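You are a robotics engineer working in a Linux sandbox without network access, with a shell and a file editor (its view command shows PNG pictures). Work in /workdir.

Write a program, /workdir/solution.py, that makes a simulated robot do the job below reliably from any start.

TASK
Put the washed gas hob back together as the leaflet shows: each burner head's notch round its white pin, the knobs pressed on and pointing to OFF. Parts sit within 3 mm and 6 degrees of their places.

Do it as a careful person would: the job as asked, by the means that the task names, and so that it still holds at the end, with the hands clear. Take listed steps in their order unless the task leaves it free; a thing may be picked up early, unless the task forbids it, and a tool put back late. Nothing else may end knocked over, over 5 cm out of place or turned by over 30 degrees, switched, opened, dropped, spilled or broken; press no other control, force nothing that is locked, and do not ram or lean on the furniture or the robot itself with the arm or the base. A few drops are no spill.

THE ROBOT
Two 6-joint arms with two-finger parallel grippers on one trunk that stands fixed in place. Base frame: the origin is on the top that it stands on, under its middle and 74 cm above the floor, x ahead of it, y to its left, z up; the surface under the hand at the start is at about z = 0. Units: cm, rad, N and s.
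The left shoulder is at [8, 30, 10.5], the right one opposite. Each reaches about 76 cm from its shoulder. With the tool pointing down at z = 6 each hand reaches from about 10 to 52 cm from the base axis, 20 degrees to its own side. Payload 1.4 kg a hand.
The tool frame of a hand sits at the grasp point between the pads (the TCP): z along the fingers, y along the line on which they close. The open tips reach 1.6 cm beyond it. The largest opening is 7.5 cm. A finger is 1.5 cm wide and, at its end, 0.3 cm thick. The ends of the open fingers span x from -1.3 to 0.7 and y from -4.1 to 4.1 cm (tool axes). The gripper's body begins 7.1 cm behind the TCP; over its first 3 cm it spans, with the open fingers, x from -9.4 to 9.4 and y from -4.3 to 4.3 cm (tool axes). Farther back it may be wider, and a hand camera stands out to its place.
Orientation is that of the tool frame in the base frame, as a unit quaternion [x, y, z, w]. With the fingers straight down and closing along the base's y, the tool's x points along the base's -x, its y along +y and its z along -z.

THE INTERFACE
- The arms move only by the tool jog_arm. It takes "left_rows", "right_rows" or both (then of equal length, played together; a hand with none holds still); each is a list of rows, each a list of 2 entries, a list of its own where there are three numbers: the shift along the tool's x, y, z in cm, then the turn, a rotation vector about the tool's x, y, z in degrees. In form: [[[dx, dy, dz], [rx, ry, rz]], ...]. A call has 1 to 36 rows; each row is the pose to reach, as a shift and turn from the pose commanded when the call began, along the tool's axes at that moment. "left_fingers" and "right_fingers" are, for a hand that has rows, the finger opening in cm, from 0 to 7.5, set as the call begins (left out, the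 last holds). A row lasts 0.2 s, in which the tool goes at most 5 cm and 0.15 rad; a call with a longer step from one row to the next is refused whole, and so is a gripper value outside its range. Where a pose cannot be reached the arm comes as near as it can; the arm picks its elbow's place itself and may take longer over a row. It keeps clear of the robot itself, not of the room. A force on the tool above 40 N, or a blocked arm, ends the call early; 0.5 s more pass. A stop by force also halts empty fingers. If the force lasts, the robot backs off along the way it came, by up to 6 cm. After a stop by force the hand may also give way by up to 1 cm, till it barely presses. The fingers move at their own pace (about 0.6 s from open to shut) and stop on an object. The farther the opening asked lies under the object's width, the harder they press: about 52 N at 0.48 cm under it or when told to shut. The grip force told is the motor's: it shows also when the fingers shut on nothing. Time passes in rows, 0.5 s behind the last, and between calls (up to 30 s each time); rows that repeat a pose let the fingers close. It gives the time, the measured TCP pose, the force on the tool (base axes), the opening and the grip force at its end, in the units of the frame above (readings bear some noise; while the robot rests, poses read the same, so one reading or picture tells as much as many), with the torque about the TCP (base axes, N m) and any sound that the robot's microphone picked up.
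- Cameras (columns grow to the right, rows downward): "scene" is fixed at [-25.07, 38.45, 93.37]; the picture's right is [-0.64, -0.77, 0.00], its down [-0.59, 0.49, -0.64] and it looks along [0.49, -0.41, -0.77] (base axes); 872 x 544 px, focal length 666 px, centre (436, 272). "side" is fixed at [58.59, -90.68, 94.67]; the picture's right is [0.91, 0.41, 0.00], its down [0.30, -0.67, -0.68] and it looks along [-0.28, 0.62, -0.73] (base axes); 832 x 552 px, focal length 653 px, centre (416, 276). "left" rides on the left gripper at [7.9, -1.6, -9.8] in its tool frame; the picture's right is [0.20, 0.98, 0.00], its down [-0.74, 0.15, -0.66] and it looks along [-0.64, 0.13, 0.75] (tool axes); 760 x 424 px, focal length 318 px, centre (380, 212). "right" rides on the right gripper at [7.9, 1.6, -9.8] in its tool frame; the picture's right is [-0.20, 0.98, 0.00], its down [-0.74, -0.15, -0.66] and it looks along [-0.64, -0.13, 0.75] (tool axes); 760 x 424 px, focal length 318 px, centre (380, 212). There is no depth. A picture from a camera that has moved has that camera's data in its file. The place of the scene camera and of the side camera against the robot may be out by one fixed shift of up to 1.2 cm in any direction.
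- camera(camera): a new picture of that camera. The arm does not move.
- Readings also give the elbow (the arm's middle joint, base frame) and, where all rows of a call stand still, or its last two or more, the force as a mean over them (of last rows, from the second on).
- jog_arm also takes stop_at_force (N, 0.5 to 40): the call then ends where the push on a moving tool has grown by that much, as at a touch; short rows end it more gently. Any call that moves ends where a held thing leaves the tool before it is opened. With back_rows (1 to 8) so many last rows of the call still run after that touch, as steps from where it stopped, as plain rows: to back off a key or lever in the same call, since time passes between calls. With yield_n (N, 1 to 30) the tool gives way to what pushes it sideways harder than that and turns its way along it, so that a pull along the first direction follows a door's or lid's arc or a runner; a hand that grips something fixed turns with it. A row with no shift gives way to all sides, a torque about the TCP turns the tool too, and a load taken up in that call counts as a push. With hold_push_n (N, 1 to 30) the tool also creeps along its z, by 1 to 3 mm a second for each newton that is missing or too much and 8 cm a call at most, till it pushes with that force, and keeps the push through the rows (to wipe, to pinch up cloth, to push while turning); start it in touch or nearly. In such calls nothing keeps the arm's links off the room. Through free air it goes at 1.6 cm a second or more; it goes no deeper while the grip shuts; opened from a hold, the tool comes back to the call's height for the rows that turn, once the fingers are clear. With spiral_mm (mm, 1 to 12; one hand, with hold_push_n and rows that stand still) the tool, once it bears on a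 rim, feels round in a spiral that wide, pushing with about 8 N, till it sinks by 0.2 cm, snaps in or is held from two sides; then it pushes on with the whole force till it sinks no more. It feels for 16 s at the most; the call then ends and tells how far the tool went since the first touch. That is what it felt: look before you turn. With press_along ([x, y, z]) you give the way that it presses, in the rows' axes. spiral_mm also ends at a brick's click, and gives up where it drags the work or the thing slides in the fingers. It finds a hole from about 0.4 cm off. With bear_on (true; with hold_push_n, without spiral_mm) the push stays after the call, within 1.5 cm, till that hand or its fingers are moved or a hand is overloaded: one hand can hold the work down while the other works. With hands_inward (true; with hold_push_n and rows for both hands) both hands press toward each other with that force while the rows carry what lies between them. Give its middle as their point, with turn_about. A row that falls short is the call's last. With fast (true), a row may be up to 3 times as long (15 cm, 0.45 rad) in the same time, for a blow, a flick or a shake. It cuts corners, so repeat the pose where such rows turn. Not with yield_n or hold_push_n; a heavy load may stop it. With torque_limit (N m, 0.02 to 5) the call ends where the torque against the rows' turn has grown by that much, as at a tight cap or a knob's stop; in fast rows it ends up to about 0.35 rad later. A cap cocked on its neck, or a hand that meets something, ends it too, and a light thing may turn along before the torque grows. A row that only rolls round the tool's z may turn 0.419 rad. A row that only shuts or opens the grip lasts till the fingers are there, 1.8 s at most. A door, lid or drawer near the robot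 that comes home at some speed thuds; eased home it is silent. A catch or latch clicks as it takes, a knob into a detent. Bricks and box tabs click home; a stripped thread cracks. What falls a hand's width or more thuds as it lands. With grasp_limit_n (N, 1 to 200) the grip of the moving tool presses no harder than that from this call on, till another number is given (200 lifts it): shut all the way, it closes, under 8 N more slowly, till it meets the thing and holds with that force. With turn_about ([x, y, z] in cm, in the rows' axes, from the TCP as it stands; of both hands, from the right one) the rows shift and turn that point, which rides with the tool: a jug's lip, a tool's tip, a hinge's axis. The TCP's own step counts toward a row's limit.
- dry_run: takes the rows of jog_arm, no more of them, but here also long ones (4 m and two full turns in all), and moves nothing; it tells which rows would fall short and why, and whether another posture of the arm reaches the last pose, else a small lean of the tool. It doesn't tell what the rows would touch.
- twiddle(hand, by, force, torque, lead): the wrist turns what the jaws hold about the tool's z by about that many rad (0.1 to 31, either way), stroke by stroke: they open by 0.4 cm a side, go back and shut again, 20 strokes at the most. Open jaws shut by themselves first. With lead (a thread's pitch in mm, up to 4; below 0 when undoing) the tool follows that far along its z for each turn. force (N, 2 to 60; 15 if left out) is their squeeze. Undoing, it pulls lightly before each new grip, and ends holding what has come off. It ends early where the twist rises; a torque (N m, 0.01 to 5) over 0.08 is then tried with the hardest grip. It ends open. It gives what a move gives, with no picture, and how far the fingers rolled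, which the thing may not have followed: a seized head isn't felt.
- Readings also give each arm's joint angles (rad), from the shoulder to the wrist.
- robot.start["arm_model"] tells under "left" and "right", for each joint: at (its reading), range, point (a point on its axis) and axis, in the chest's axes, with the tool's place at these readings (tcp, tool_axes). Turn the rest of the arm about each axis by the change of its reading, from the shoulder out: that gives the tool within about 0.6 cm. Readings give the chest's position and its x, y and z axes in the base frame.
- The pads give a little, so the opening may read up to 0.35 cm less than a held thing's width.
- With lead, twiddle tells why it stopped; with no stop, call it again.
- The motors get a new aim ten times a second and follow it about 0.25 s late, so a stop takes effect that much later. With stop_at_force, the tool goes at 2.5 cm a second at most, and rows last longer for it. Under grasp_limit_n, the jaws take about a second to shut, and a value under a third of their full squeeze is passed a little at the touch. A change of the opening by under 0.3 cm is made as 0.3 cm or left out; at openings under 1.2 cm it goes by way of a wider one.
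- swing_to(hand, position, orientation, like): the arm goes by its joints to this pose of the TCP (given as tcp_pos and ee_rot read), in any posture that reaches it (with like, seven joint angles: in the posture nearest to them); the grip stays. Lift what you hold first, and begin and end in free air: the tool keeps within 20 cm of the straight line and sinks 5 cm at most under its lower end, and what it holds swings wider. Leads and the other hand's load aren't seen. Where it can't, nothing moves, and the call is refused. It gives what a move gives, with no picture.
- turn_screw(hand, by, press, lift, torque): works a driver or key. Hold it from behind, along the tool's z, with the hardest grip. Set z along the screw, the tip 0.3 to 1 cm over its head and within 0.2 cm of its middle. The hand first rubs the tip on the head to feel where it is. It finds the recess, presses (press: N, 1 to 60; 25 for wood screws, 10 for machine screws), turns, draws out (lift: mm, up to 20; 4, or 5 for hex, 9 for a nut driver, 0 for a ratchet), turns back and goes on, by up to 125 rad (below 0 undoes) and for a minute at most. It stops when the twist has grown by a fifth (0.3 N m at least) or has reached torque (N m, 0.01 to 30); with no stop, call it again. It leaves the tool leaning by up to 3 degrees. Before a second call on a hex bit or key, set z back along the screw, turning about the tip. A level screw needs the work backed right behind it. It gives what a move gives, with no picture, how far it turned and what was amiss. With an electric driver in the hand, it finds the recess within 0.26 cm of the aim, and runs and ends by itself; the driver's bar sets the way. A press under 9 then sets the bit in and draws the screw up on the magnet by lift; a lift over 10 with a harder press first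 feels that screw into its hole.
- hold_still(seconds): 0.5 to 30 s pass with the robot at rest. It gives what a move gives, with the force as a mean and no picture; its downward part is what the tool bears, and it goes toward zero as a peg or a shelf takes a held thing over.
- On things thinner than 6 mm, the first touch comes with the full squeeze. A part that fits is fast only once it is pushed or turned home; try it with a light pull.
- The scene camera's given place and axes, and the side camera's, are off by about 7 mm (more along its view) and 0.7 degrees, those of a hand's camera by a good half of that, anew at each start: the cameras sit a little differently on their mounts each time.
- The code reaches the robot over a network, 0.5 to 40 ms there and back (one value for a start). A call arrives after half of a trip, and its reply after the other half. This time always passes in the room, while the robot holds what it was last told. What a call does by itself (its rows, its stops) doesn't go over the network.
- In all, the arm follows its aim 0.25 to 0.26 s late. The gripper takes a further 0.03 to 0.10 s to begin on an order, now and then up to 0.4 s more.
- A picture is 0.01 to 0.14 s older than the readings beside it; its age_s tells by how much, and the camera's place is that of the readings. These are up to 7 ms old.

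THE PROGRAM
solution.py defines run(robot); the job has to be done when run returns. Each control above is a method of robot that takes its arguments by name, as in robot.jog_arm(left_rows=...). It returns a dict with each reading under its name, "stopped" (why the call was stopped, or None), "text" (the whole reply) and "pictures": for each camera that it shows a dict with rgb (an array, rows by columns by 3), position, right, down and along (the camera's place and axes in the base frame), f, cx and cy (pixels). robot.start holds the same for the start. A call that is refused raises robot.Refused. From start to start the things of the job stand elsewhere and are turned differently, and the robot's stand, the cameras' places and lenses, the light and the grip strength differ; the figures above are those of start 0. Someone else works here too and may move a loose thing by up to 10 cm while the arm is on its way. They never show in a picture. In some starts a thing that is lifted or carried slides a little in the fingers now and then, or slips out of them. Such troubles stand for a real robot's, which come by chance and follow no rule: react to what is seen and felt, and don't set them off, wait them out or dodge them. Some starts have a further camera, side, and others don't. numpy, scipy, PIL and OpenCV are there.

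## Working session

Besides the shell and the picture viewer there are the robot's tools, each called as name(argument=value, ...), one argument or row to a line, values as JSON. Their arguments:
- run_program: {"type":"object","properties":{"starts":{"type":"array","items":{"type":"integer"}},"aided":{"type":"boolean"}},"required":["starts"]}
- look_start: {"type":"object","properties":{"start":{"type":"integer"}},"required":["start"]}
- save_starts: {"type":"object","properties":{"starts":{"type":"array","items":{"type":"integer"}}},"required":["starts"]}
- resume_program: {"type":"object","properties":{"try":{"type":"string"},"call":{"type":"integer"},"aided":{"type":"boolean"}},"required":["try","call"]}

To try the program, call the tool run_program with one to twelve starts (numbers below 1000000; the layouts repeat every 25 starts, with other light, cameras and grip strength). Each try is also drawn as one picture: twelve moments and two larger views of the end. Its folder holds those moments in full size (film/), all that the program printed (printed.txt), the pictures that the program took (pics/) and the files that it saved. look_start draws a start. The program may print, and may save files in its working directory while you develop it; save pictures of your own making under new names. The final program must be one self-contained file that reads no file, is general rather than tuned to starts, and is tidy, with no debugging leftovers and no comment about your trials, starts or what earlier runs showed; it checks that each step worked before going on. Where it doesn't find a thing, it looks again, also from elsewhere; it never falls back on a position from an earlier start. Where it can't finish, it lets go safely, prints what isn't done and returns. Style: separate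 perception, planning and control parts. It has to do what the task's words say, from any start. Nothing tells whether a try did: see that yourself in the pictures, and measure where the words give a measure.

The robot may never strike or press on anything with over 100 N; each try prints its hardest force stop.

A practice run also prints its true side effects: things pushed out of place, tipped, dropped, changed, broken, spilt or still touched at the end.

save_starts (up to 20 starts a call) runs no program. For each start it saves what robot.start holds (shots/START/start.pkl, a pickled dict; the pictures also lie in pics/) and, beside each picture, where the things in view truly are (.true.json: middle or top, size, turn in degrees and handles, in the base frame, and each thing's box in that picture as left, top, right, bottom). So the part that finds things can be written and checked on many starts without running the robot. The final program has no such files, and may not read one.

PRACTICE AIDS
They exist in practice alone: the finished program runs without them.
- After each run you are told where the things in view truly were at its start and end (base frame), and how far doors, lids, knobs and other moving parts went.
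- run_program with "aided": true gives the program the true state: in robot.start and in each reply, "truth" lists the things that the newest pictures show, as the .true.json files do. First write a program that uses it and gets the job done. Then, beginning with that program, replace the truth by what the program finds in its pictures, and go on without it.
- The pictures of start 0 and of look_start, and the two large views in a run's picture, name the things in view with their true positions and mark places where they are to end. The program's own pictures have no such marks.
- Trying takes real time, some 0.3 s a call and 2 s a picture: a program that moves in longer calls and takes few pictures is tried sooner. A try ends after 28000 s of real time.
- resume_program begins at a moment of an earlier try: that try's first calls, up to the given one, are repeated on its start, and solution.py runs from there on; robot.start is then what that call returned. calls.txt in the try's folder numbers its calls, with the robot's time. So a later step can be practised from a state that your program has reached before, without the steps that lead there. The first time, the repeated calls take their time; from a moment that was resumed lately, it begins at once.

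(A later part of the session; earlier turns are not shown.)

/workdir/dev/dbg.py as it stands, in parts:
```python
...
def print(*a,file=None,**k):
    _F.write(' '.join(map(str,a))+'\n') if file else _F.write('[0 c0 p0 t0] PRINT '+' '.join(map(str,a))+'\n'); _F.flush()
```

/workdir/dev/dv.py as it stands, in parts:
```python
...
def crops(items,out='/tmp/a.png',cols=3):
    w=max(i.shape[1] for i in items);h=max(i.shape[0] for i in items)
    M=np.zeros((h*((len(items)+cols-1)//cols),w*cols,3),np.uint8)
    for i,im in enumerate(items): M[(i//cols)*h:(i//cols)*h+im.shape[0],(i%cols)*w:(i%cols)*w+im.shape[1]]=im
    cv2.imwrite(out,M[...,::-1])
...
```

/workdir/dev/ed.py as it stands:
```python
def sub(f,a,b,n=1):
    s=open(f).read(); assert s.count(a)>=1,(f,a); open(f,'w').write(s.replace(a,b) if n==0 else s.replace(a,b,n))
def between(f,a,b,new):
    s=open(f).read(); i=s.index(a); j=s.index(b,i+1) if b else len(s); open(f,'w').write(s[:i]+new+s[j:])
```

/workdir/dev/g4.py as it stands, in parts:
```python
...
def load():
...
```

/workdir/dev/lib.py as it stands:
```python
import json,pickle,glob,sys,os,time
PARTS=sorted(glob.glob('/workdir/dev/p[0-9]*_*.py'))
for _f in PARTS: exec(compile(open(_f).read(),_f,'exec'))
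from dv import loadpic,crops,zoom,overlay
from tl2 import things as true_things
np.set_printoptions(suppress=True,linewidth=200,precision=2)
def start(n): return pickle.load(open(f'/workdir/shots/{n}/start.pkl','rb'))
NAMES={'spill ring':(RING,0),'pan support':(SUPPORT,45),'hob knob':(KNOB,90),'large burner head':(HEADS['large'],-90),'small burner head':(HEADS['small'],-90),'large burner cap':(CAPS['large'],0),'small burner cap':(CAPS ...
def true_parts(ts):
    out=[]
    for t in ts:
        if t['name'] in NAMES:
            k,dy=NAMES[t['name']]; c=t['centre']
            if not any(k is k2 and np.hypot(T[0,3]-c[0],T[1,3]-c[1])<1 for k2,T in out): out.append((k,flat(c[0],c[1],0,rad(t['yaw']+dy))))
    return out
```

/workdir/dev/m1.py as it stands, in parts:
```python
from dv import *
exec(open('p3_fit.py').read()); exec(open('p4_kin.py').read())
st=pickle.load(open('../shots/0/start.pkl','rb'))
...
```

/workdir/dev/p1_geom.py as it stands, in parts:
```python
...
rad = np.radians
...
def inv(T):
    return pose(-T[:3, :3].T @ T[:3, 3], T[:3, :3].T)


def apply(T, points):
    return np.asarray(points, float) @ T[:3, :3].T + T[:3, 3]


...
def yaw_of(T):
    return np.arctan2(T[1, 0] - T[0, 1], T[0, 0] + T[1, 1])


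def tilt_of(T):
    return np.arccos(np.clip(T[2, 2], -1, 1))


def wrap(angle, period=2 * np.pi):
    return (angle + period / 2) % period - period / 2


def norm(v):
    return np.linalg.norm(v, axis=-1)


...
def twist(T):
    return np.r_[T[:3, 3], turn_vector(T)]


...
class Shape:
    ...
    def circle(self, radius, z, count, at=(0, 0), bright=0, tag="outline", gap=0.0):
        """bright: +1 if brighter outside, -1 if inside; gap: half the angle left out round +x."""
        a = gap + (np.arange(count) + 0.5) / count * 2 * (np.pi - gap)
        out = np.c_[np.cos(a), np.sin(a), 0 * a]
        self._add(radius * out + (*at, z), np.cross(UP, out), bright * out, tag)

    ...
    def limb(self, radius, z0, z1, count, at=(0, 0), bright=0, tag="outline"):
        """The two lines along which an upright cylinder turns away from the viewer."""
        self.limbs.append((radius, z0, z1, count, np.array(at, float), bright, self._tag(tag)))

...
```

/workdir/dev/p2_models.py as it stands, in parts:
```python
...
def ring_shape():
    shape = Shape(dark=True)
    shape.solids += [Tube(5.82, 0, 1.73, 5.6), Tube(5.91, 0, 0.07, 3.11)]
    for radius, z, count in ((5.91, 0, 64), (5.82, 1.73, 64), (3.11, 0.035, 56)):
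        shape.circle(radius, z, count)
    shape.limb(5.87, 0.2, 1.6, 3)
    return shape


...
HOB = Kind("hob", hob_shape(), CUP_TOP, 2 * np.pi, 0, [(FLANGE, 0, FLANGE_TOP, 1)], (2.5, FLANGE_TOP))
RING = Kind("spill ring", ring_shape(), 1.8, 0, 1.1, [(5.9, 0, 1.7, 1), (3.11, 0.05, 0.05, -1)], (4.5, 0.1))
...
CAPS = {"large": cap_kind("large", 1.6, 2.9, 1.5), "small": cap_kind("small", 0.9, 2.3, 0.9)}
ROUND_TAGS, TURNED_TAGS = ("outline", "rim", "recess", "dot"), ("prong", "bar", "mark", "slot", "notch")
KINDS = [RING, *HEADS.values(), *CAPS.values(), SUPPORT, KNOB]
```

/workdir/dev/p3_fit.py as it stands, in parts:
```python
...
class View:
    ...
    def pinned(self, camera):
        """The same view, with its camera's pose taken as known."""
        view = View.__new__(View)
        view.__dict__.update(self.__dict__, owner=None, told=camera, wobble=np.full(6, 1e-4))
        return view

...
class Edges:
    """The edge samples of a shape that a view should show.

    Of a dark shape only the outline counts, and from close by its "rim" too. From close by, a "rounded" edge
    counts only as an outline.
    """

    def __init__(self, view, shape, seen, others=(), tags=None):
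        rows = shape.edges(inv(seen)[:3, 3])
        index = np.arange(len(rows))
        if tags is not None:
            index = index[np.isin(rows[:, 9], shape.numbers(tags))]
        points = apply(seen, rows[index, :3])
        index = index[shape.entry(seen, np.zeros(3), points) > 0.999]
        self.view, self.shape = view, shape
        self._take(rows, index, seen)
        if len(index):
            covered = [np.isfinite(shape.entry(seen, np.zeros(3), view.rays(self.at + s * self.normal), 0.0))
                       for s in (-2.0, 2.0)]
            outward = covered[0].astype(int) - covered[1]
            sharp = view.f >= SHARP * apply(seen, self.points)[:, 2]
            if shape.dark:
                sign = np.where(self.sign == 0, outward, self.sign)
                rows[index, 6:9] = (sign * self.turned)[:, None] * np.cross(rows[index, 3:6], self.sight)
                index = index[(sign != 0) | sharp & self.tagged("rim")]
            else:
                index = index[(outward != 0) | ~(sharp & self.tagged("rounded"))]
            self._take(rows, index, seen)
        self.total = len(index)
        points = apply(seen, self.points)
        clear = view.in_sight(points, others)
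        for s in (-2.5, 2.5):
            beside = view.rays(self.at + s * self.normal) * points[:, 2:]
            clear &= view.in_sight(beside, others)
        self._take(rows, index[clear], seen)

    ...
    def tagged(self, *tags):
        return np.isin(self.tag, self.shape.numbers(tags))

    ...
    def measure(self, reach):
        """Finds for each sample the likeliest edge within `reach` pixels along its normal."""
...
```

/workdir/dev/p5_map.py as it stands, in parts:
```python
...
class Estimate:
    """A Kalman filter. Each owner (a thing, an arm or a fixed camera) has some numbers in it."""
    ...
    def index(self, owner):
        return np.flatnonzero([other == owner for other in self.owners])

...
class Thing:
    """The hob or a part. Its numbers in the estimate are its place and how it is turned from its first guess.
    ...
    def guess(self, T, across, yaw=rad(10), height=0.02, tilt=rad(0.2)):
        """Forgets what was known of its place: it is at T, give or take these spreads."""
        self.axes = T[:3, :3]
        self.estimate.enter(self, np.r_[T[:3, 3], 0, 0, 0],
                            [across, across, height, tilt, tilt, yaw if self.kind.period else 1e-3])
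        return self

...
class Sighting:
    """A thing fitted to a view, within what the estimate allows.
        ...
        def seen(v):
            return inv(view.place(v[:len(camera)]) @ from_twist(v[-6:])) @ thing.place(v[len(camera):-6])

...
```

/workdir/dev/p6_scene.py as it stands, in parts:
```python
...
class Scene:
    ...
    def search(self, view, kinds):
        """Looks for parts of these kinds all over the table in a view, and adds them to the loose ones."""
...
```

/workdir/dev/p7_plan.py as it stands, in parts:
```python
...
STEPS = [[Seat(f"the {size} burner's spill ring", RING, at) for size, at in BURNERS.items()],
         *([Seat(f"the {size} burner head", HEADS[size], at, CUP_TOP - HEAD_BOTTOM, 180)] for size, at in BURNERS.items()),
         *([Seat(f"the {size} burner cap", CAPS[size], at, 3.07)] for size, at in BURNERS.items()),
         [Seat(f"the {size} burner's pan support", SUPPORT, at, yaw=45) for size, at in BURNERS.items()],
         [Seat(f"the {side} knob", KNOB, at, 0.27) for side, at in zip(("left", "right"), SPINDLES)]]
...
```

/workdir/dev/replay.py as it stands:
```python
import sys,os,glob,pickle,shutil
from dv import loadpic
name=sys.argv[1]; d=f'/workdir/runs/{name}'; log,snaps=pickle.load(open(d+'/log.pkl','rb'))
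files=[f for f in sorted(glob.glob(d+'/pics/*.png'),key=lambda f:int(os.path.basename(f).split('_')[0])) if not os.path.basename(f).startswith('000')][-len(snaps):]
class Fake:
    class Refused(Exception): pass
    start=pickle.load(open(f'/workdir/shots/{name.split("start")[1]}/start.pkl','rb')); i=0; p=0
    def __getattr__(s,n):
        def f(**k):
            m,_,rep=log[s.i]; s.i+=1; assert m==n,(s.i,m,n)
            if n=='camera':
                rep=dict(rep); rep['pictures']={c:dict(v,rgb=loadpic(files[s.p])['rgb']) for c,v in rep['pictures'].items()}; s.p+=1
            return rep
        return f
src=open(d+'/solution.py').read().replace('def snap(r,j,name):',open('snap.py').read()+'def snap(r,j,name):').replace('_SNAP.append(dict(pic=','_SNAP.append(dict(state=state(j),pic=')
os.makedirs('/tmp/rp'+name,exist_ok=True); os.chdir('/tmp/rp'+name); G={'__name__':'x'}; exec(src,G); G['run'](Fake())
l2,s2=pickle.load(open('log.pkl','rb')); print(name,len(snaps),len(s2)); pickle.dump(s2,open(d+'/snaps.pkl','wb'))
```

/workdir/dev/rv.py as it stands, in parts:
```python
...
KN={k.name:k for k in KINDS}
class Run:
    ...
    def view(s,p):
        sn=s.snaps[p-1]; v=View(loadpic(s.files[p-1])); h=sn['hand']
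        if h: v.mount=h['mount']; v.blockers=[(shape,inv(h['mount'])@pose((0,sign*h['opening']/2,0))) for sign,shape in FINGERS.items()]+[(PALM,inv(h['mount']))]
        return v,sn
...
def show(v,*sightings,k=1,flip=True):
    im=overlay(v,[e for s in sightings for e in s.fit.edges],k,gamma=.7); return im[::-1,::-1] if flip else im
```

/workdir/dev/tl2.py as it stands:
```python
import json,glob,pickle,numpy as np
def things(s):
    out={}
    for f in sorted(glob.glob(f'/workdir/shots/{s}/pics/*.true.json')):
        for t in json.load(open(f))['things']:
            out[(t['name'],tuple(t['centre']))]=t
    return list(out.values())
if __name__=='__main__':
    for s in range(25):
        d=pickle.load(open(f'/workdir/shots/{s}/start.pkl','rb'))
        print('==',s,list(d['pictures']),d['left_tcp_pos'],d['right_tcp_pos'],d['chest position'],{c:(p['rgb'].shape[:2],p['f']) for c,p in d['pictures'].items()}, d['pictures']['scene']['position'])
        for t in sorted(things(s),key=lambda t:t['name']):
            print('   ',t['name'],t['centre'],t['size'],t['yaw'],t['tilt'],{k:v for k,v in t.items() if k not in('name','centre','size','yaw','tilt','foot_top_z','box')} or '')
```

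View /tmp/a.png

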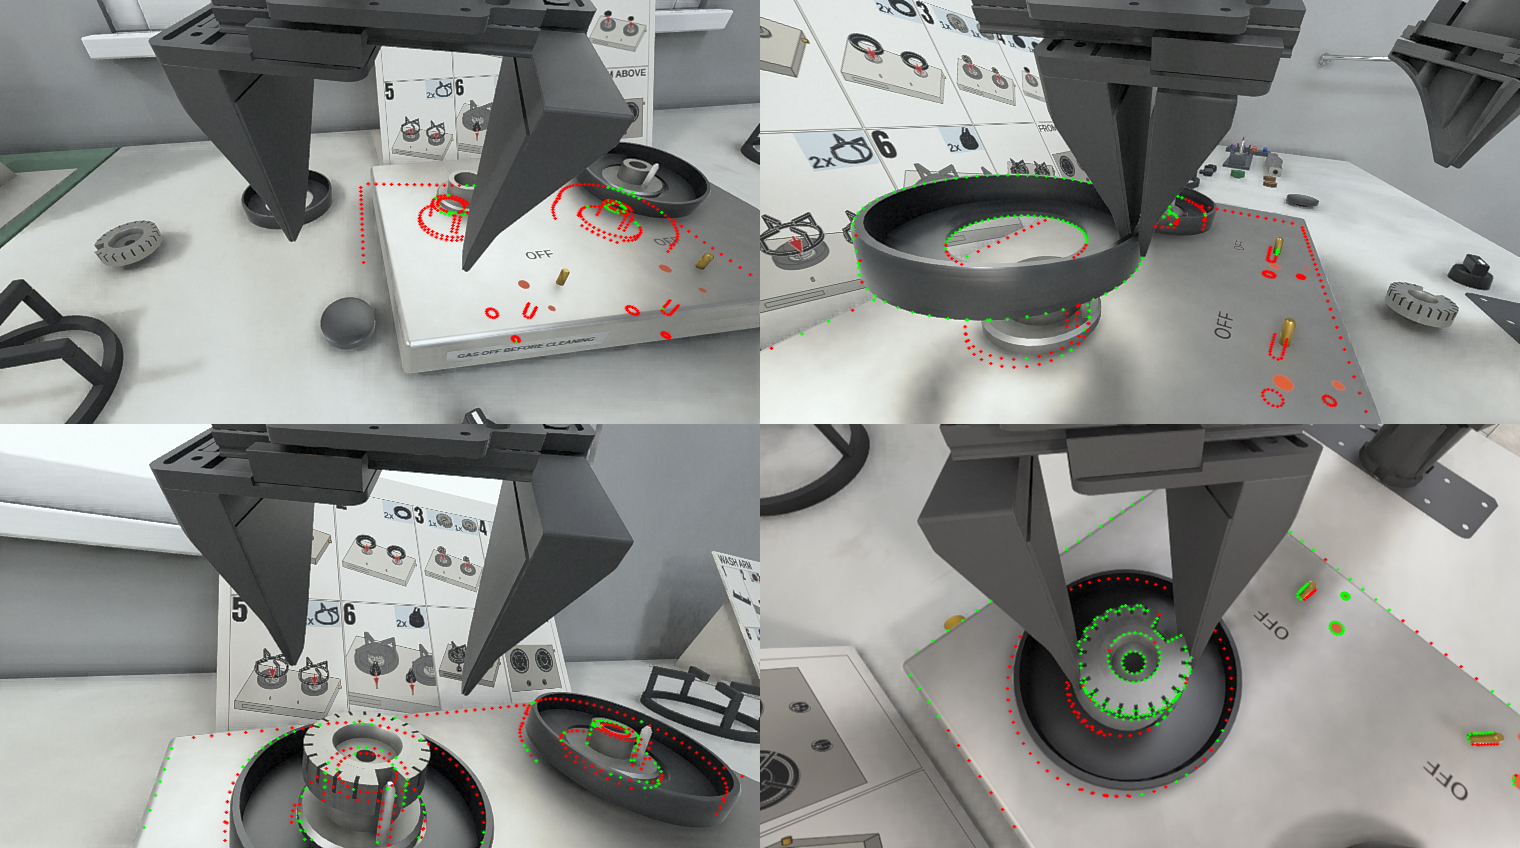

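```bash
cd /workdir/dev; python3 - <<'E'
from lib import *
log,sn=pickle.load(open('/workdir/runs/017_start3/log.pkl','rb'))
for t in sn[67]['truth']: print({k:v for k,v in t.items() if k not in('box','boxes')})
E
ls ../runs/017_start3; tail -c 1500 ../runs/017_start3/printed.txt
```

```text
{'name': 'spill ring', 'centre': [41.9, -11.6, 5.9], 'size': [11.8, 11.8, 1.8], 'yaw': 35.0, 'tilt': 0, 'foot_top_z': [5.0, 6.8]}
{'name': 'large burner head', 'centre': [42.1, -11.5, 7.5], 'size': [5.6, 5.6, 2.6], 'yaw': -90.0, 'tilt': 0, 'foot_top_z': [6.2, 8.8]}
{'name': 'large burner cap', 'centre': [22.8, -67.1, 0.8], 'size': [5.8, 5.8, 1.5], 'yaw': 10.0, 'tilt': 0, 'foot_top_z': [0.0, 1.5]}
{'name': 'pan support', 'centre': [28.1, 26.6, 3.1], 'size': [13.8, 13.8, 6.2], 'yaw': 139.0, 'tilt': 0, 'foot_top_z': [0.0, 6.2]}
{'name': 'spill ring', 'centre': [41.5, -30.5, 6.4], 'size': [11.8, 11.8, 1.8], 'yaw': -110.0, 'tilt': 5, 'foot_top_z': [4.9, 7.9]}
{'name': 'small burner head', 'centre': [41.9, -29.9, 9.5], 'size': [4.5, 4.4, 2.6], 'yaw': -89.0, 'tilt': 1, 'foot_top_z': [8.2, 10.9]}
{'name': 'small burner cap', 'centre': [31.2, 1.9, 0.8], 'size': [4.6, 4.6, 1.5], 'yaw': 103.0, 'tilt': 0, 'foot_top_z': [0.0, 1.5]}
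{'name': 'pan support', 'centre': [50.3, -68.1, 3.1], 'size': [13.8, 13.8, 6.2], 'yaw': -4.0, 'tilt': 0, 'foot_top_z': [0.0, 6.2]}
{'name': 'hob knob', 'centre': [21.0, -6.1, 1.5], 'size': [3.6, 3.6, 2.9], 'yaw': -75.0, 'tilt': 0, 'foot_top_z': [0.0, 2.9]}
{'name': 'hob knob', 'centre': [7.3, -43.4, 1.5], 'size': [3.6, 3.6, 2.9], 'yaw': -10.0, 'tilt': 0, 'foot_top_z': [0.0, 2.9]}
{'name': 'clamping knob', 'centre': [18.5, 51.5, 0.9], 'size': [2.8, 2.8, 1.7], 'yaw': -90.0, 'tilt': 0, 'foot_top_z': [0.0, 1.7]}
{'name': 'hob leaflet', 'centre': [63.5, -25.2, 13.3], 'size': [42.0, 19.3, 26.5], 'yaw': -89.0, 'tilt': 0, 'foot_top_z': [0.0, 26.5]}
{'name': 'limescaled spray plate', 'centre': [28.5, 50.5, 0.8], 'size': [4.9, 4.9, 1.6], 'yaw': -90.0, 'tilt': 0, 'foot_top_z': [0.0, 1.6]}
{'name': 'new spray plate', 'centre': [39.5, 50.5, 0.8], 'size': [4.9, 4.9, 1.6], 'yaw': -90.0, 'tilt': 0, 'foot_top_z': [0.0, 1.6]}
calls.txt
film
film.png
log.pkl
pics
printed.txt
snaps.pkl
solution.py
trace.txt
Trying again: the hob doesn't show well.
Trying again: the hob doesn't show well.
Trying again: the right arm finds no free way.
Trying again: the hob doesn't show well.
Trying again: the hob doesn't show well.
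Trying again: the hob doesn't show well.
Trying again: the hob doesn't show well.
Trying again: the hob doesn't show well.
Trying again: the hob doesn't show well.
Trying again: the hob doesn't show well.
Trying again: the hob doesn't show well.
Trying again: the hob doesn't show well.
Trying again: the small burner's pan support doesn't sit right.
Trying again: the hob doesn't show well.
Trying again: the pan support can't be put there as it is held.
Trying again: the pan support can't be put there as it is held.
Trying again: the pan support can't be put there as it is held.
Trying again: the pan support can't be put there as it is held.
Trying again: the pan support can't be put there as it is held.
Trying again: the pan support can't be put there as it is held.
Trying again: the pan support can't be put there as it is held.
Trying again: the pan support can't be put there as it is held.
Trying again: the pan support can't be put there as it is held.
EXC )
           ~^^^^^^^^
  File "solution.py", line 2008, in put_down
    spot = self.bring(hand, frames, PICK_RISE)
  File "solution.py", line 1959, in bring
    raise Mishap(f"the {hand.load.name} can't be put there as it is held")
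<run_path>.Mishap: the pan support can't be put there as it is held
```

```bash
cd /workdir/dev; cat > s6.py <<'E'
from lib import *
import re
# for each gauge/inspect: measured off vs true off
H=pickle.load(open('hobs.pkl','rb'))
def truepose(t):
    k,dy=NAMES[t['name']]; return k,np.array(t['centre'])-(0,0,t['size'][2]/2),t['tilt'],t['yaw']+dy
for d in sorted(glob.glob(f'/workdir/runs/{sys.argv[1]}_*')):
    log,sn=pickle.load(open(d+'/log.pkl','rb')); n=int(d.split('start')[1])%25; seat=None; after=False
    P=H[n][0]; print(d[-8:],twist(P))
    for l in open(d+'/trace.txt'):
        if '] insert' in l: seat=[s for st in STEPS for s in st if s.name==l.split('] insert ')[1].strip()][0]
        if 'bear down' in l: after=True
        m=re.match(r'\[\d+ c\d+ p(\d+).*?\]\s+(gauge|inspect) (.*?\))',l)
        if m and seat and re.search(sys.argv[2],seat.name):
            p=int(m[1]); S=P@seat.pose
            c=[truepose(t) for t in sn[p-1]['truth'] if t['name'] in NAMES and NAMES[t['name']][0] is seat.kind]
            if not c: continue
            k,at,tilt,yaw=min(c,key=lambda e:norm(e[1]-S[:3,3]))
            if after or m[2]=='inspect': print('  ',p,seat.name[4:9],m[2],m[3],'true',apply(inv(S),at),tilt,round(wrap(yaw-np.degrees(yaw_of(S)),360)))
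            after=False
E
python3 s6.py 017 ring | cut -c1-150
```

```text
7_start0 [ 38.31 -21.     5.01   0.    -0.01   0.  ]
   23 small gauge (-0.06 0.07 -0.04 | -0.3 -0.2 0.2) true [-0.02  0.09 -0.02] 0 158
   24 small inspect (0.25 0.05 -0.29 | -1.1 -0.4 0.0) true [-0.02  0.09 -0.02] 0 158
   31 large gauge (0.11 -0.07 -0.03 | 0.0 0.0 0.1) true [ 0.22 -0.11 -0.03] 0 -44
   32 large inspect (0.06 -0.06 0.01 | -0.1 -0.1 -0.0) true [ 0.22 -0.11 -0.03] 0 -43
7_start1 [ 38.3 -21.    5.   -0.   -0.    0. ]
   21 large gauge (-0.76 0.00 4.52 | 0.0 0.9 0.9) true [-0.67  0.09  4.59] 1 130
   23 large gauge (-0.03 -0.10 0.00 | 0.1 -0.4 -0.2) true [ 0.01 -0.1  -0.01] 0 129
   24 large inspect (0.51 0.13 -0.59 | -0.4 -2.1 -0.0) true [ 0.01 -0.1  -0.01] 0 129
   25 large inspect (0.29 0.09 -0.29 | -0.9 -1.0 0.0) true [ 0.01 -0.1  -0.01] 0 129
   38 small gauge (-0.09 -0.04 -0.08 | -0.7 0.3 0.0) true [ 0.01 -0.   -0.03] 0 178
   39 small inspect (-0.11 -0.03 -0.02 | -0.2 0.0 -0.0) true [ 0.01 -0.   -0.03] 0 178
_start10 [ 38.32 -21.06   5.     0.    -0.    -0.  ]
   19 small gauge (0.25 0.09 0.10 | -0.6 1.1 0.0) true [0.   0.07 0.19] 2 -40
   20 small inspect (-0.06 -0.07 -0.02 | -0.4 -0.2 -0.0) true [ 0.    0.07 -0.01] 0 -40
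   28 large gauge (0.07 0.06 -0.05 | -0.0 -0.4 -0.4) true [ 0.09  0.17 -0.02] 0 -142
   29 large inspect (0.03 0.07 -0.03 | 0.1 -0.2 0.0) true [ 0.09  0.17 -0.02] 0 -142
_start11 [38.32 38.89  5.   -0.   -0.    0.  ]
   25 small gauge (-0.02 -0.04 -0.02 | -0.1 -0.1 -0.1) true [ 0.07  0.1  -0.03] 0 -139
   26 small inspect (0.13 0.25 -0.30 | -0.3 -1.6 0.0) true [ 0.07  0.1  -0.03] 0 -139
   36 large gauge (-0.29 -0.27 4.77 | 0.2 0.3 0.2) true [-0.28 -0.11  4.8 ] 0 89
   38 large gauge (0.04 -0.10 -0.03 | 0.3 -0.0 -0.1) true [0.1 0.  0. ] 0 89
   39 large inspect (0.19 0.21 -0.25 | -0.1 -1.4 0.0) true [0.1 0.  0. ] 0 89
7_start2 [ 38.26 -20.97   5.    -0.    -0.    -0.  ]
   21 small gauge (-0.01 0.03 -0.05 | -0.4 -0.2 -0.2) true [ 0.06  0.08 -0.02] 0 -129
   22 small inspect (-0.04 0.04 -0.07 | 0.0 -0.0 0.0) true [ 0.06 -0.02 -0.02] 0 -129
   30 large gauge (-0.11 -0.05 -0.13 | 1.4 -0.3 -0.4) true [ 0.04 -0.12 -0.01] 0 3
   31 large inspect (0.50 0.14 -0.47 | -1.0 -1.0 -0.0) true [ 0.04 -0.12 -0.01] 0 3
   32 large inspect (0.25 0.10 -0.29 | -0.9 -1.0 0.0) true [ 0.04 -0.12 -0.01] 0 3
7_start3 [ 38.29 -21.07   5.01   0.    -0.     0.  ]
   21 small gauge (0.31 0.14 0.02 | -0.6 0.1 -0.0) true [-0.   -0.04  0.1 ] 1 -111
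   23 small gauge (0.29 0.15 0.05 | 0.3 0.3 -0.2) true [-0.    0.06  0.2 ] 2 -111
   25 small gauge (0.34 0.17 0.10 | 2.4 -1.9 -0.2) true [-0.3  -0.04  0.7 ] 2 -110
   27 small gauge (0.21 0.12 0.22 | 1.6 -0.9 0.2) true [-0.4  -0.04  0.8 ] 2 -110
   28 small inspect (0.11 -0.02 -0.11 | 1.6 -3.2 -0.0) true [-0.4   0.06  0.5 ] 5 -110
   49 large gauge (0.13 0.06 4.24 | -0.4 0.7 -0.2) true [0.36 0.16 4.27] 1 34
   51 large gauge (-0.10 -0.05 -0.09 | 1.1 -0.6 -0.1) true [ 0.05 -0.04 -0.03] 0 35
   52 large inspect (0.17 0.22 -0.22 | -0.1 -0.5 0.0) true [ 0.05 -0.04 -0.03] 0 35
7_start4 [33.28 34.    5.    0.   -0.    0.  ]
   17 small gauge (0.01 -0.05 -0.03 | -0.4 -0.1 0.2) true [ 0.12 -0.   -0.01] 0 152
   18 small inspect (-0.03 -0.07 -0.02 | -0.1 -0.0 -0.0) true [ 0.02 -0.   -0.01] 0 152
   27 large gauge (0.01 -0.09 0.00 | 0.6 0.4 0.3) true [ 0.15 -0.1   0.08] 0 16
   28 large inspect (0.06 -0.11 -0.01 | -0.0 -0.3 -0.0) true [ 0.24 -0.1  -0.02] 0 17
7_start5 [ 38.29 -26.03   5.     0.    -0.     0.  ]
   28 small gauge (0.37 0.15 -0.06 | -0.8 1.2 0.1) true [ 0.1   0.02 -0.  ] 0 -40
   34 small gauge (0.36 0.13 -0.02 | -0.8 0.6 -0.0) true [ 0.2  -0.08  0.1 ] 1 -41
   37 small gauge (0.36 0.13 -0.01 | -0.6 0.6 -0.0) true [ 0.2  -0.08  0.1 ] 1 -41
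   41 small gauge (0.34 0.14 -0.00 | -0.5 0.7 0.1) true [ 0.2  -0.08  0.1 ] 1 -40
   47 small gauge (-0.45 -0.04 4.65 | -0.0 0.4 -0.8) true [-0.3  -0.17  4.7 ] 0 22
   49 small gauge (-0.00 0.04 -0.02 | 0.0 0.2 -0.0) true [ 0.1   0.02 -0.  ] 0 23
   50 small inspect (0.00 0.00 0.00 | -0.1 0.1 0.0) true [ 0.1   0.02 -0.  ] 0 23
   58 large gauge (-0.04 0.07 -0.06 | 0.2 0.0 -0.1) true [ 0.05  0.02 -0.01] 0 -132
   59 large inspect (0.01 -0.10 -0.02 | 0.3 0.0 -0.0) true [ 0.25 -0.08 -0.01] 0 -131
7_start6 [ 38.32 -21.01   5.     0.    -0.     0.  ]
   22 small gauge (0.37 0.12 -0.05 | -1.1 0.9 -0.1) true [ 0.07 -0.09 -0.01] 0 -163
   25 small gauge (0.46 0.22 -0.17 | 0.8 1.1 -0.3) true [-0.03 -0.09  0.09] 1 -163
   29 small gauge (0.37 0.13 -0.03 | -0.7 0.6 0.3) true [ 0.17 -0.09  0.09] 0 -162
   33 small gauge (0.48 0.20 -0.19 | -0.2 1.2 -0.2) true [-0.03  0.01  0.09] 0 -163
7_start7 [ 38.32 -26.03   5.    -0.    -0.     0.  ]
   17 small gauge (0.37 0.14 -0.08 | -1.1 1.3 0.0) true [-0.03  0.02 -0.01] 0 -64
   20 small gauge (0.30 0.14 0.00 | -0.0 1.4 -0.1) true [-0.03 -0.08  0.19] 2 -64
   24 small gauge (0.38 0.10 -0.06 | -1.6 0.7 -0.5) true [-0.03  0.12  0.09] 1 -64
   28 small gauge (0.33 0.13 -0.03 | -0.7 1.2 0.1) true [ 0.07  0.02 -0.01] 0 -64
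   34 small gauge (-0.61 -0.09 4.57 | -0.0 0.2 -0.7) true [-0.42 -0.28  4.59] 0 -34
   36 small gauge (0.04 0.10 -0.06 | -0.0 0.0 -0.1) true [ 0.07  0.12 -0.01] 0 -34
   37 small inspect (0.05 0.10 -0.04 | 0.2 0.0 0.0) true [ 0.07  0.12 -0.01] 0 -35
   45 large gauge (-0.02 0.12 -0.03 | 0.2 0.0 -0.0) true [ 0.01  0.12 -0.  ] 0 46
   46 large inspect (0.00 0.11 -0.05 | 0.4 -0.0 0.0) true [ 0.01  0.12 -0.  ] 0 46
7_start8 [ 38.29 -21.08   5.     0.    -0.    -0.  ]
   18 small gauge (-0.11 -0.01 -0.00 | -0.2 0.0 -0.0) true [ 0.03 -0.02 -0.01] 0 -84
   19 small inspect (-0.11 -0.02 -0.01 | -0.1 0.1 -0.0) true [ 0.03 -0.02 -0.01] 0 -84
   28 large gauge (-0.08 0.09 -0.05 | -0.0 0.1 -0.0) true [ 0.01  0.08 -0.02] 0 57
   29 large inspect (-0.06 0.10 -0.03 | 0.1 -0.0 0.0) true [ 0.01  0.08 -0.02] 0 57
7_start9 [34.92 -9.02  5.    0.    0.    0.79]
   27 large gauge (-0.05 0.06 -0.08 | 0.8 0.1 0.1) true [ 0.02  0.07 -0.02] 0 76
   28 large inspect (-0.07 0.01 -0.05 | 0.0 0.1 0.0) true [ 0.02  0.07 -0.02] 0 76
   36 small gauge (-0.01 0.07 -0.01 | -0.2 0.2 0.1) true [0.09 0.19 0.02] 0 99
   37 small inspect (0.30 0.05 -0.27 | -1.8 -0.2 0.0) true [0.02 0.12 0.02] 0 99
   38 small inspect (-0.03 0.06 -0.01 | -0.0 0.1 0.0) true [0.02 0.12 0.02] 0 99
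```

```bash
cd /workdir/dev; cat > s5.py <<'E'
from rv import *
def held(name,p):
    r=Run(name); v,sn=r.view(p); h=sn['hand']; nx=r.snaps[p]['hand']
    s=measure(v,RING,inv(h['mount'])@h['held'],.15,rad(2.5),rad(2.5)); print(s.score)
    return show(v,s)
def insp(name,p,seat):
    r=Run(name); v,sn=r.view(p); W=inv(r.snaps[p]['camera']) if 0 else inv(sn['camera']); 
    hob=Thing(Estimate(),HOB).guess(sn['hob'],.5,rad(1),.5,rad(1)); pv=v.pinned(sn['camera'])
    hs=Sighting(pv,hob,hiding=[(RING.shape,W@sn['hob']@seat.pose)]); 
    s=measure(v,RING,hs.seen@seat.pose,.4,rad(6),rad(6),[(HOB.shape,hs.seen)]); print(hs.score,s.score,twist(inv(hs.seen@seat.pose)@s.seen))
    return show(v,hs,s)
crops([insp('017_start1',24,STEPS[0][0]),held('017_start5',34),insp('017_start3',28,STEPS[0][1]),held('017_start3',27)],cols=2)
E
python3 s5.py
```

```text
0.7896099836837784 0.7564358052542055 [ 0.52  0.04 -0.57 -0.01 -0.04 -0.  ]
0.5234753254606527
0.8557265761314813 0.887955257898777 [ 0.1  -0.06 -0.16 -0.01 -0.09 -0.  ]
0.5558783613711563
```

View /tmp/a.png

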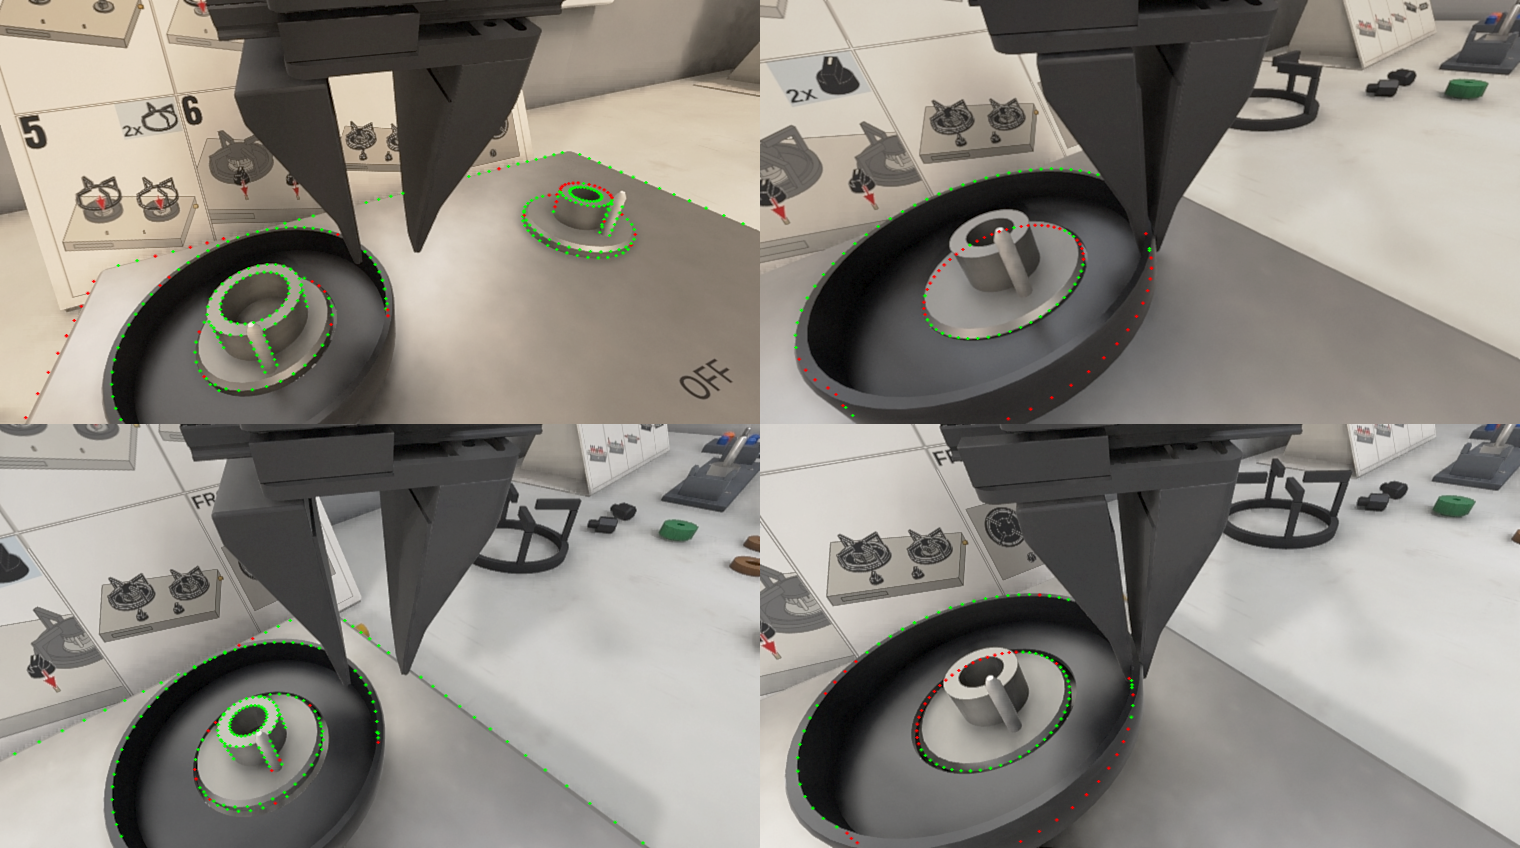

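```bash
cd /workdir/dev; cat > /tmp/e.py <<'E'
from ed import *
sub('p2_models.py','''    shape.limb(5.87, 0.2, 1.6, 3)
''','''    shape.circle(5.6, 1.73, 64, bright=1, tag="lip")
    shape.limb(5.87, 0.2, 1.6, 3)
''')
sub('p2_models.py','ROUND_TAGS, TURNED_TAGS = ("outline", "rim",','ROUND_TAGS, TURNED_TAGS = ("outline", "rim", "lip",')
sub('p3_fit.py','''index = index[(sign != 0) | sharp & self.tagged("rim")]''','''index = index[(sign != 0) & ~self.tagged("lip") | sharp & self.tagged("rim", "lip")]''')
sub('p3_fit.py','''and from close by its "rim" too. From close by, a "rounded" edge
    counts only as an outline.''','''and from close by its "rim" and "lip" too.
    From close by, a "rounded" edge counts only as an outline.''')
E
PYTHONPATH=. python3 /tmp/e.py; cat > s7.py <<'E'
from rv import *
import re
H=pickle.load(open('hobs.pkl','rb'))
def cases(batch,pat):
    for d in sorted(glob.glob(f'/workdir/runs/{batch}_*')):
        r=Run(d.split('/')[-1]); n=int(d.split('start')[1])%25; seat=None; after=False; P=H[n][0]
        for l in open(d+'/trace.txt'):
            if '] insert' in l: seat=[s for st in STEPS for s in st if s.name==l.split('] insert ')[1].strip()][0]
            if 'bear down' in l: after=True
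            m=re.match(r'\[\d+ c\d+ p(\d+).*?\]\s+(gauge|inspect) (.*?\))',l)
            if m and seat and re.search(pat,seat.name):
                p=int(m[1]); S=P@seat.pose
                c=[t for t in r.snaps[p-1]['truth'] if t['name'] in NAMES and NAMES[t['name']][0] is seat.kind]
                if c and (after or m[2]=='inspect'):
                    t=min(c,key=lambda t:norm(t['centre']-S[:3,3])); yield r,n,p,seat,m[2],apply(inv(S),np.array(t['centre'])-(0,0,t['size'][2]/2)),t['tilt'],wrap(t['yaw']+NAMES[t['name']][1]-np.degrees(yaw_of(S)),360)
                after=False
def hobfit(r,p,hid):
    v,sn=r.view(p); hob=Thing(Estimate(),HOB).guess(sn['hob'],.5,rad(1),.5,rad(1)); pv=v.pinned(sn['camera']); return v,sn,Sighting(pv,hob,[(KN[n].shape,T) for n,T in sn['placed']],hiding=hid)
if __name__=='__main__':
  for r,n,p,seat,mode,at,tilt,yaw in cases('017','ring'):
    sn=r.snaps[p-1]; h=sn['hand']
    exp=inv(h['mount'])@h['held'] if mode=='gauge' else inv(sn['camera'])@sn['hob']@seat.pose
    v,sn,hs=hobfit(r,p,[(RING.shape,exp)]); S=hs.seen@seat.pose; o=''
    for e,a,g in ((exp if mode=='gauge' else S,.15,2.5),(S,.4,6)):
        s=measure(v,RING,e,a,rad(g),rad(g),[(HOB.shape,hs.seen)]); T=inv(S)@s.seen; o+=' | %.2f %s %.1f'%(s.score,T[:3,3]-at,np.degrees(tilt_of(T)))
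    print(n,p,mode[0],'hob %.2f'%hs.score,at,tilt,o)
E
pkill -f replay.py; pkill -f 'for r in'; python3 s7.py
```

```text
0 23 g hob 0.86 [-0.02  0.09 -0.02] 0  | 0.58 [-0.15 -0.    0.07] 0.5 | 0.60 [-0.14  0.02  0.08] 0.4
0 24 i hob 0.89 [-0.02  0.09 -0.02] 0  | 0.62 [-0.06 -0.02 -0.01] 0.6 | 0.62 [-0.09 -0.03 -0.01] 0.3
0 31 g hob 0.70 [ 0.22 -0.11 -0.03] 0  | 0.66 [-0.1   0.    0.02] 0.5 | 0.66 [-0.1   0.    0.02] 0.5
0 32 i hob 0.71 [ 0.22 -0.11 -0.03] 0  | 0.75 [-0.1   0.01  0.01] 0.6 | 0.75 [-0.1   0.01  0.01] 0.6
1 21 g hob 0.79 [-0.67  0.09  4.59] 1  | 0.61 [-0.04  0.02 -0.08] 1.1 | 0.18 [ 1.07 -0.07 -4.24] 2.5
1 23 g hob 0.82 [ 0.01 -0.1  -0.01] 0  | 0.59 [ 0.02 -0.01 -0.01] 0.4 | 0.58 [ 0.01 -0.01 -0.01] 0.4
1 24 i hob 0.79 [ 0.01 -0.1  -0.01] 0  | 0.67 [-0.01  0.   -0.06] 0.5 | 0.67 [-0.    0.   -0.06] 0.5
1 25 i hob 0.81 [ 0.01 -0.1  -0.01] 0  | 0.66 [-0.04  0.01 -0.01] 0.6 | 0.65 [-0.04  0.01 -0.01] 0.6
1 38 g hob 0.80 [ 0.01 -0.   -0.03] 0  | 0.57 [-0.11 -0.03 -0.01] 0.3 | 0.55 [-0.16  0.05  0.08] 0.6
1 39 i hob 0.85 [ 0.01 -0.   -0.03] 0  | 0.61 [-0.08 -0.03  0.01] 0.7 | 0.61 [-0.1  -0.06 -0.01] 0.2
10 19 g hob 0.86 [0.   0.07 0.19] 2  | 0.56 [-0.05 -0.14 -0.08] 1.6 | 0.55 [-0.05 -0.14 -0.07] 1.5
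10 20 i hob 0.89 [ 0.    0.07 -0.01] 0  | 0.72 [-0.03 -0.14 -0.07] 0.2 | 0.71 [-0.03 -0.14 -0.08] 0.2
10 28 g hob 0.88 [ 0.09  0.17 -0.02] 0  | 0.58 [-0.11 -0.08 -0.03] 0.2 | 0.60 [-0.04 -0.04 -0.03] 0.2
10 29 i hob 0.86 [ 0.09  0.17 -0.02] 0  | 0.61 [-0.1  -0.09 -0.04] 0.3 | 0.61 [-0.1  -0.09 -0.04] 0.3
11 25 g hob 0.82 [ 0.07  0.1  -0.03] 0  | 0.56 [-0.1  -0.13 -0.01] 0.1 | 0.61 [ 0.16  0.12 -0.18] 1.1
11 26 i hob 0.90 [ 0.07  0.1  -0.03] 0  | 0.67 [-0.04 -0.16 -0.04] 0.5 | 0.67 [-0.04 -0.16 -0.05] 0.5
11 36 g hob 0.68 [-0.28 -0.11  4.8 ] 0  | 0.64 [-0.17 -0.21  0.08] 1.0 | 0.15 [ 0.53  0.22 -4.19] 9.4
11 38 g hob 0.73 [0.1 0.  0. ] 0  | 0.60 [-0.1  -0.11 -0.04] 0.3 | 0.60 [-0.08 -0.13  0.01] 0.5
11 39 i hob 0.74 [0.1 0.  0. ] 0  | 0.65 [-0.04 -0.11 -0.02] 0.6 | 0.66 [ 0.24  0.18 -0.32] 1.1
2 21 g hob 0.80 [ 0.06  0.08 -0.02] 0  | 0.55 [-0.11 -0.04 -0.  ] 0.5 | 0.55 [-0.09 -0.03 -0.01] 0.6
2 22 i hob 0.86 [ 0.06 -0.02 -0.02] 0  | 0.59 [-0.06  0.07 -0.06] 0.4 | 0.59 [-0.1   0.04 -0.06] 0.2
2 30 g hob 0.79 [ 0.04 -0.12 -0.01] 0  | 0.56 [-0.08  0.05 -0.02] 0.4 | 0.53 [-0.08  0.05 -0.03] 0.4
2 31 i hob 0.76 [ 0.04 -0.12 -0.01] 0  | 0.65 [-0.1   0.05 -0.03] 0.5 | 0.66 [-0.1   0.05 -0.02] 0.5
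2 32 i hob 0.80 [ 0.04 -0.12 -0.01] 0  | 0.64 [-0.14  0.07  0.01] 0.6 | 0.63 [-0.14  0.07  0.01] 0.7
3 21 g hob 0.86 [-0.   -0.04  0.1 ] 1  | 0.67 [ 0.03 -0.06 -0.06] 1.1 | 0.68 [ 0.02 -0.07 -0.05] 1.1
3 23 g hob 0.85 [-0.    0.06  0.2 ] 2  | 0.65 [ 0.08 -0.07 -0.17] 1.6 | 0.63 [-0.   -0.1  -0.12] 1.4
3 25 g hob 0.86 [-0.3  -0.04  0.7 ] 2  | 0.48 [ 0.31 -0.15 -0.36] 2.8 | 0.52 [ 0.36  0.07 -0.26] 0.9
3 27 g hob 0.87 [-0.4  -0.04  0.8 ] 2  | 0.47 [ 0.53  0.25 -0.34] 1.0 | 0.43 [ 0.19 -0.12 -0.14] 2.7
3 28 i hob 0.86 [-0.4   0.06  0.5 ] 5  | 0.52 [ 0.2  -0.23 -0.23] 5.6 | 0.59 [ 0.21 -0.2  -0.37] 6.3
3 49 g hob 0.57 [0.36 0.16 4.27] 1  | 0.60 [-0.2  -0.09  0.01] 1.4 | 0.14 [-0.83  0.41 -4.83] 13.0
3 51 g hob 0.62 [ 0.05 -0.04 -0.03] 0  | 0.56 [-0.07  0.    0.02] 0.3 | 0.56 [-0.06  0.01  0.02] 0.3
3 52 i hob 0.63 [ 0.05 -0.04 -0.03] 0  | 0.59 [-0.09 -0.02 -0.03] 0.5 | 0.60 [-0.14 -0.01 -0.01] 0.2
4 17 g hob 0.85 [ 0.12 -0.   -0.01] 0  | 0.64 [-0.09 -0.08 -0.06] 0.4 | 0.62 [-0.1  -0.08 -0.04] 0.5
4 18 i hob 0.88 [ 0.02 -0.   -0.01] 0  | 0.65 [-0.06 -0.06 -0.02] 0.4 | 0.65 [-0.06 -0.06 -0.02] 0.5
4 27 g hob 0.79 [ 0.15 -0.1   0.08] 0  | 0.57 [-0.07  0.02 -0.07] 0.8 | 0.56 [-0.1  -0.01 -0.04] 0.9
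4 28 i hob 0.84 [ 0.24 -0.1  -0.02] 0  | 0.67 [-0.14 -0.    0.02] 0.3 | 0.66 [-0.15  0.01 -0.01] 0.4
5 28 g hob 0.83 [ 0.1   0.02 -0.  ] 0  | 0.65 [-0.04 -0.12 -0.03] 0.3 | 0.65 [-0.04 -0.12 -0.03] 0.3
5 34 g hob 0.82 [ 0.2  -0.08  0.1 ] 1  | 0.67 [-0.06 -0.05 -0.11] 0.4 | 0.66 [-0.06 -0.06 -0.11] 0.4
5 37 g hob 0.81 [ 0.2  -0.08  0.1 ] 1  | 0.66 [-0.06 -0.06 -0.1 ] 0.6 | 0.66 [-0.06 -0.06 -0.1 ] 0.6
5 41 g hob 0.84 [ 0.2  -0.08  0.1 ] 1  | 0.67 [-0.06 -0.04 -0.09] 0.7 | 0.67 [-0.06 -0.04 -0.09] 0.6
5 47 g hob 0.87 [-0.3  -0.17  4.7 ] 0  | 0.63 [-0.15 -0.01 -0.02] 0.3 | 0.12 [ 0.58 -0.05 -3.88] 3.5
5 49 g hob 0.79 [ 0.1   0.02 -0.  ] 0  | 0.51 [-0.14  0.02 -0.01] 0.1 | 0.52 [-0.08  0.04 -0.03] 0.5
5 50 i hob 0.86 [ 0.1   0.02 -0.  ] 0  | 0.64 [-0.05  0.01 -0.03] 0.7 | 0.64 [-0.05  0.01 -0.02] 0.7
5 58 g hob 0.83 [ 0.05  0.02 -0.01] 0  | 0.53 [-0.16  0.   -0.03] 0.3 | 0.52 [-0.17  0.03  0.02] 0.9
5 59 i hob 0.83 [ 0.25 -0.08 -0.01] 0  | 0.61 [-0.15  0.01 -0.03] 0.2 | 0.61 [-0.15  0.01 -0.04] 0.2
6 22 g hob 0.81 [ 0.07 -0.09 -0.01] 0  | 0.61 [ 0.01 -0.06 -0.03] 0.4 | 0.64 [ 0.02 -0.06 -0.04] 0.4
6 25 g hob 0.77 [-0.03 -0.09  0.09] 1  | 0.55 [ 0.4   0.08 -0.3 ] 1.4 | 0.58 [ 0.01 -0.04 -0.05] 1.2
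6 29 g hob 0.82 [ 0.17 -0.09  0.09] 0  | 0.62 [-0.03 -0.03 -0.11] 0.6 | 0.64 [-0.02 -0.03 -0.13] 0.7
6 33 g hob 0.78 [-0.03  0.01  0.09] 0  | 0.57 [ 0.37  0.02 -0.33] 1.1 | 0.57 [-0.01 -0.09 -0.09] 0.2
7 17 g hob 0.81 [-0.03  0.02 -0.01] 0  | 0.65 [ 0.05 -0.11 -0.04] 0.4 | 0.63 [ 0.04 -0.12 -0.03] 0.4
7 20 g hob 0.79 [-0.03 -0.08  0.19] 2  | 0.64 [ 0.11  0.01 -0.15] 1.3 | 0.63 [ 0.01 -0.02 -0.1 ] 1.6
7 24 g hob 0.79 [-0.03  0.12  0.09] 1  | 0.49 [ 0.36 -0.23 -0.32] 0.9 | 0.59 [ 0.   -0.14 -0.05] 1.3
7 28 g hob 0.84 [ 0.07  0.02 -0.01] 0  | 0.71 [ 0.05 -0.1  -0.02] 0.3 | 0.68 [ 0.03 -0.1  -0.01] 0.4
7 34 g hob 0.87 [-0.42 -0.28  4.59] 0  | 0.63 [-0.12 -0.01 -0.02] 0.1 | 0.16 [ 0.64 -0.26 -3.76] 0.6
7 36 g hob 0.80 [ 0.07  0.12 -0.01] 0  | 0.56 [-0.06  0.02 -0.02] 0.5 | 0.55 [-0.11  0.01 -0.  ] 0.1
7 37 i hob 0.85 [ 0.07  0.12 -0.01] 0  | 0.63 [-0.02  0.01 -0.05] 0.5 | 0.63 [-0.01  0.01 -0.06] 0.5
7 45 g hob 0.84 [ 0.01  0.12 -0.  ] 0  | 0.52 [-0.12 -0.06 -0.03] 0.3 | 0.52 [-0.12 -0.05 -0.02] 0.3
7 46 i hob 0.81 [ 0.01  0.12 -0.  ] 0  | 0.59 [-0.07 -0.04 -0.08] 0.4 | 0.58 [-0.07 -0.04 -0.08] 0.4
8 18 g hob 0.79 [ 0.03 -0.02 -0.01] 0  | 0.50 [-0.13 -0.04  0.02] 0.2 | 0.49 [-0.26  0.03  0.18] 0.9
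8 19 i hob 0.82 [ 0.03 -0.02 -0.01] 0  | 0.57 [-0.11 -0.05 -0.01] 0.2 | 0.57 [-0.11 -0.05 -0.  ] 0.2
8 28 g hob 0.81 [ 0.01  0.08 -0.02] 0  | 0.53 [-0.1  -0.08 -0.05] 0.2 | 0.56 [-0.69 -0.35 -0.33] 7.8
8 29 i hob 0.84 [ 0.01  0.08 -0.02] 0  | 0.57 [-0.12 -0.08 -0.02] 0.2 | 0.57 [-0.12 -0.08 -0.02] 0.1
9 27 g hob 0.76 [ 0.02  0.07 -0.02] 0  | 0.53 [-0.09 -0.02 -0.  ] 0.4 | 0.51 [-0.03 -0.03 -0.06] 1.0
9 28 i hob 0.80 [ 0.02  0.07 -0.02] 0  | 0.60 [-0.04 -0.06 -0.06] 0.4 | 0.60 [-0.04 -0.06 -0.07] 0.4
9 36 g hob 0.77 [0.09 0.19 0.02] 0  | 0.54 [-0.13 -0.13 -0.03] 0.2 | 0.55 [-0.09 -0.1  -0.03] 0.6
9 37 i hob 0.76 [0.02 0.12 0.02] 0  | 0.60 [-0.01 -0.05 -0.06] 0.7 | 0.60 [-0.01 -0.05 -0.06] 0.7
9 38 i hob 0.80 [0.02 0.12 0.02] 0  | 0.63 [-0.06 -0.07 -0.  ] 0.7 | 0.63 [-0.04 -0.06 -0.02] 0.7
```

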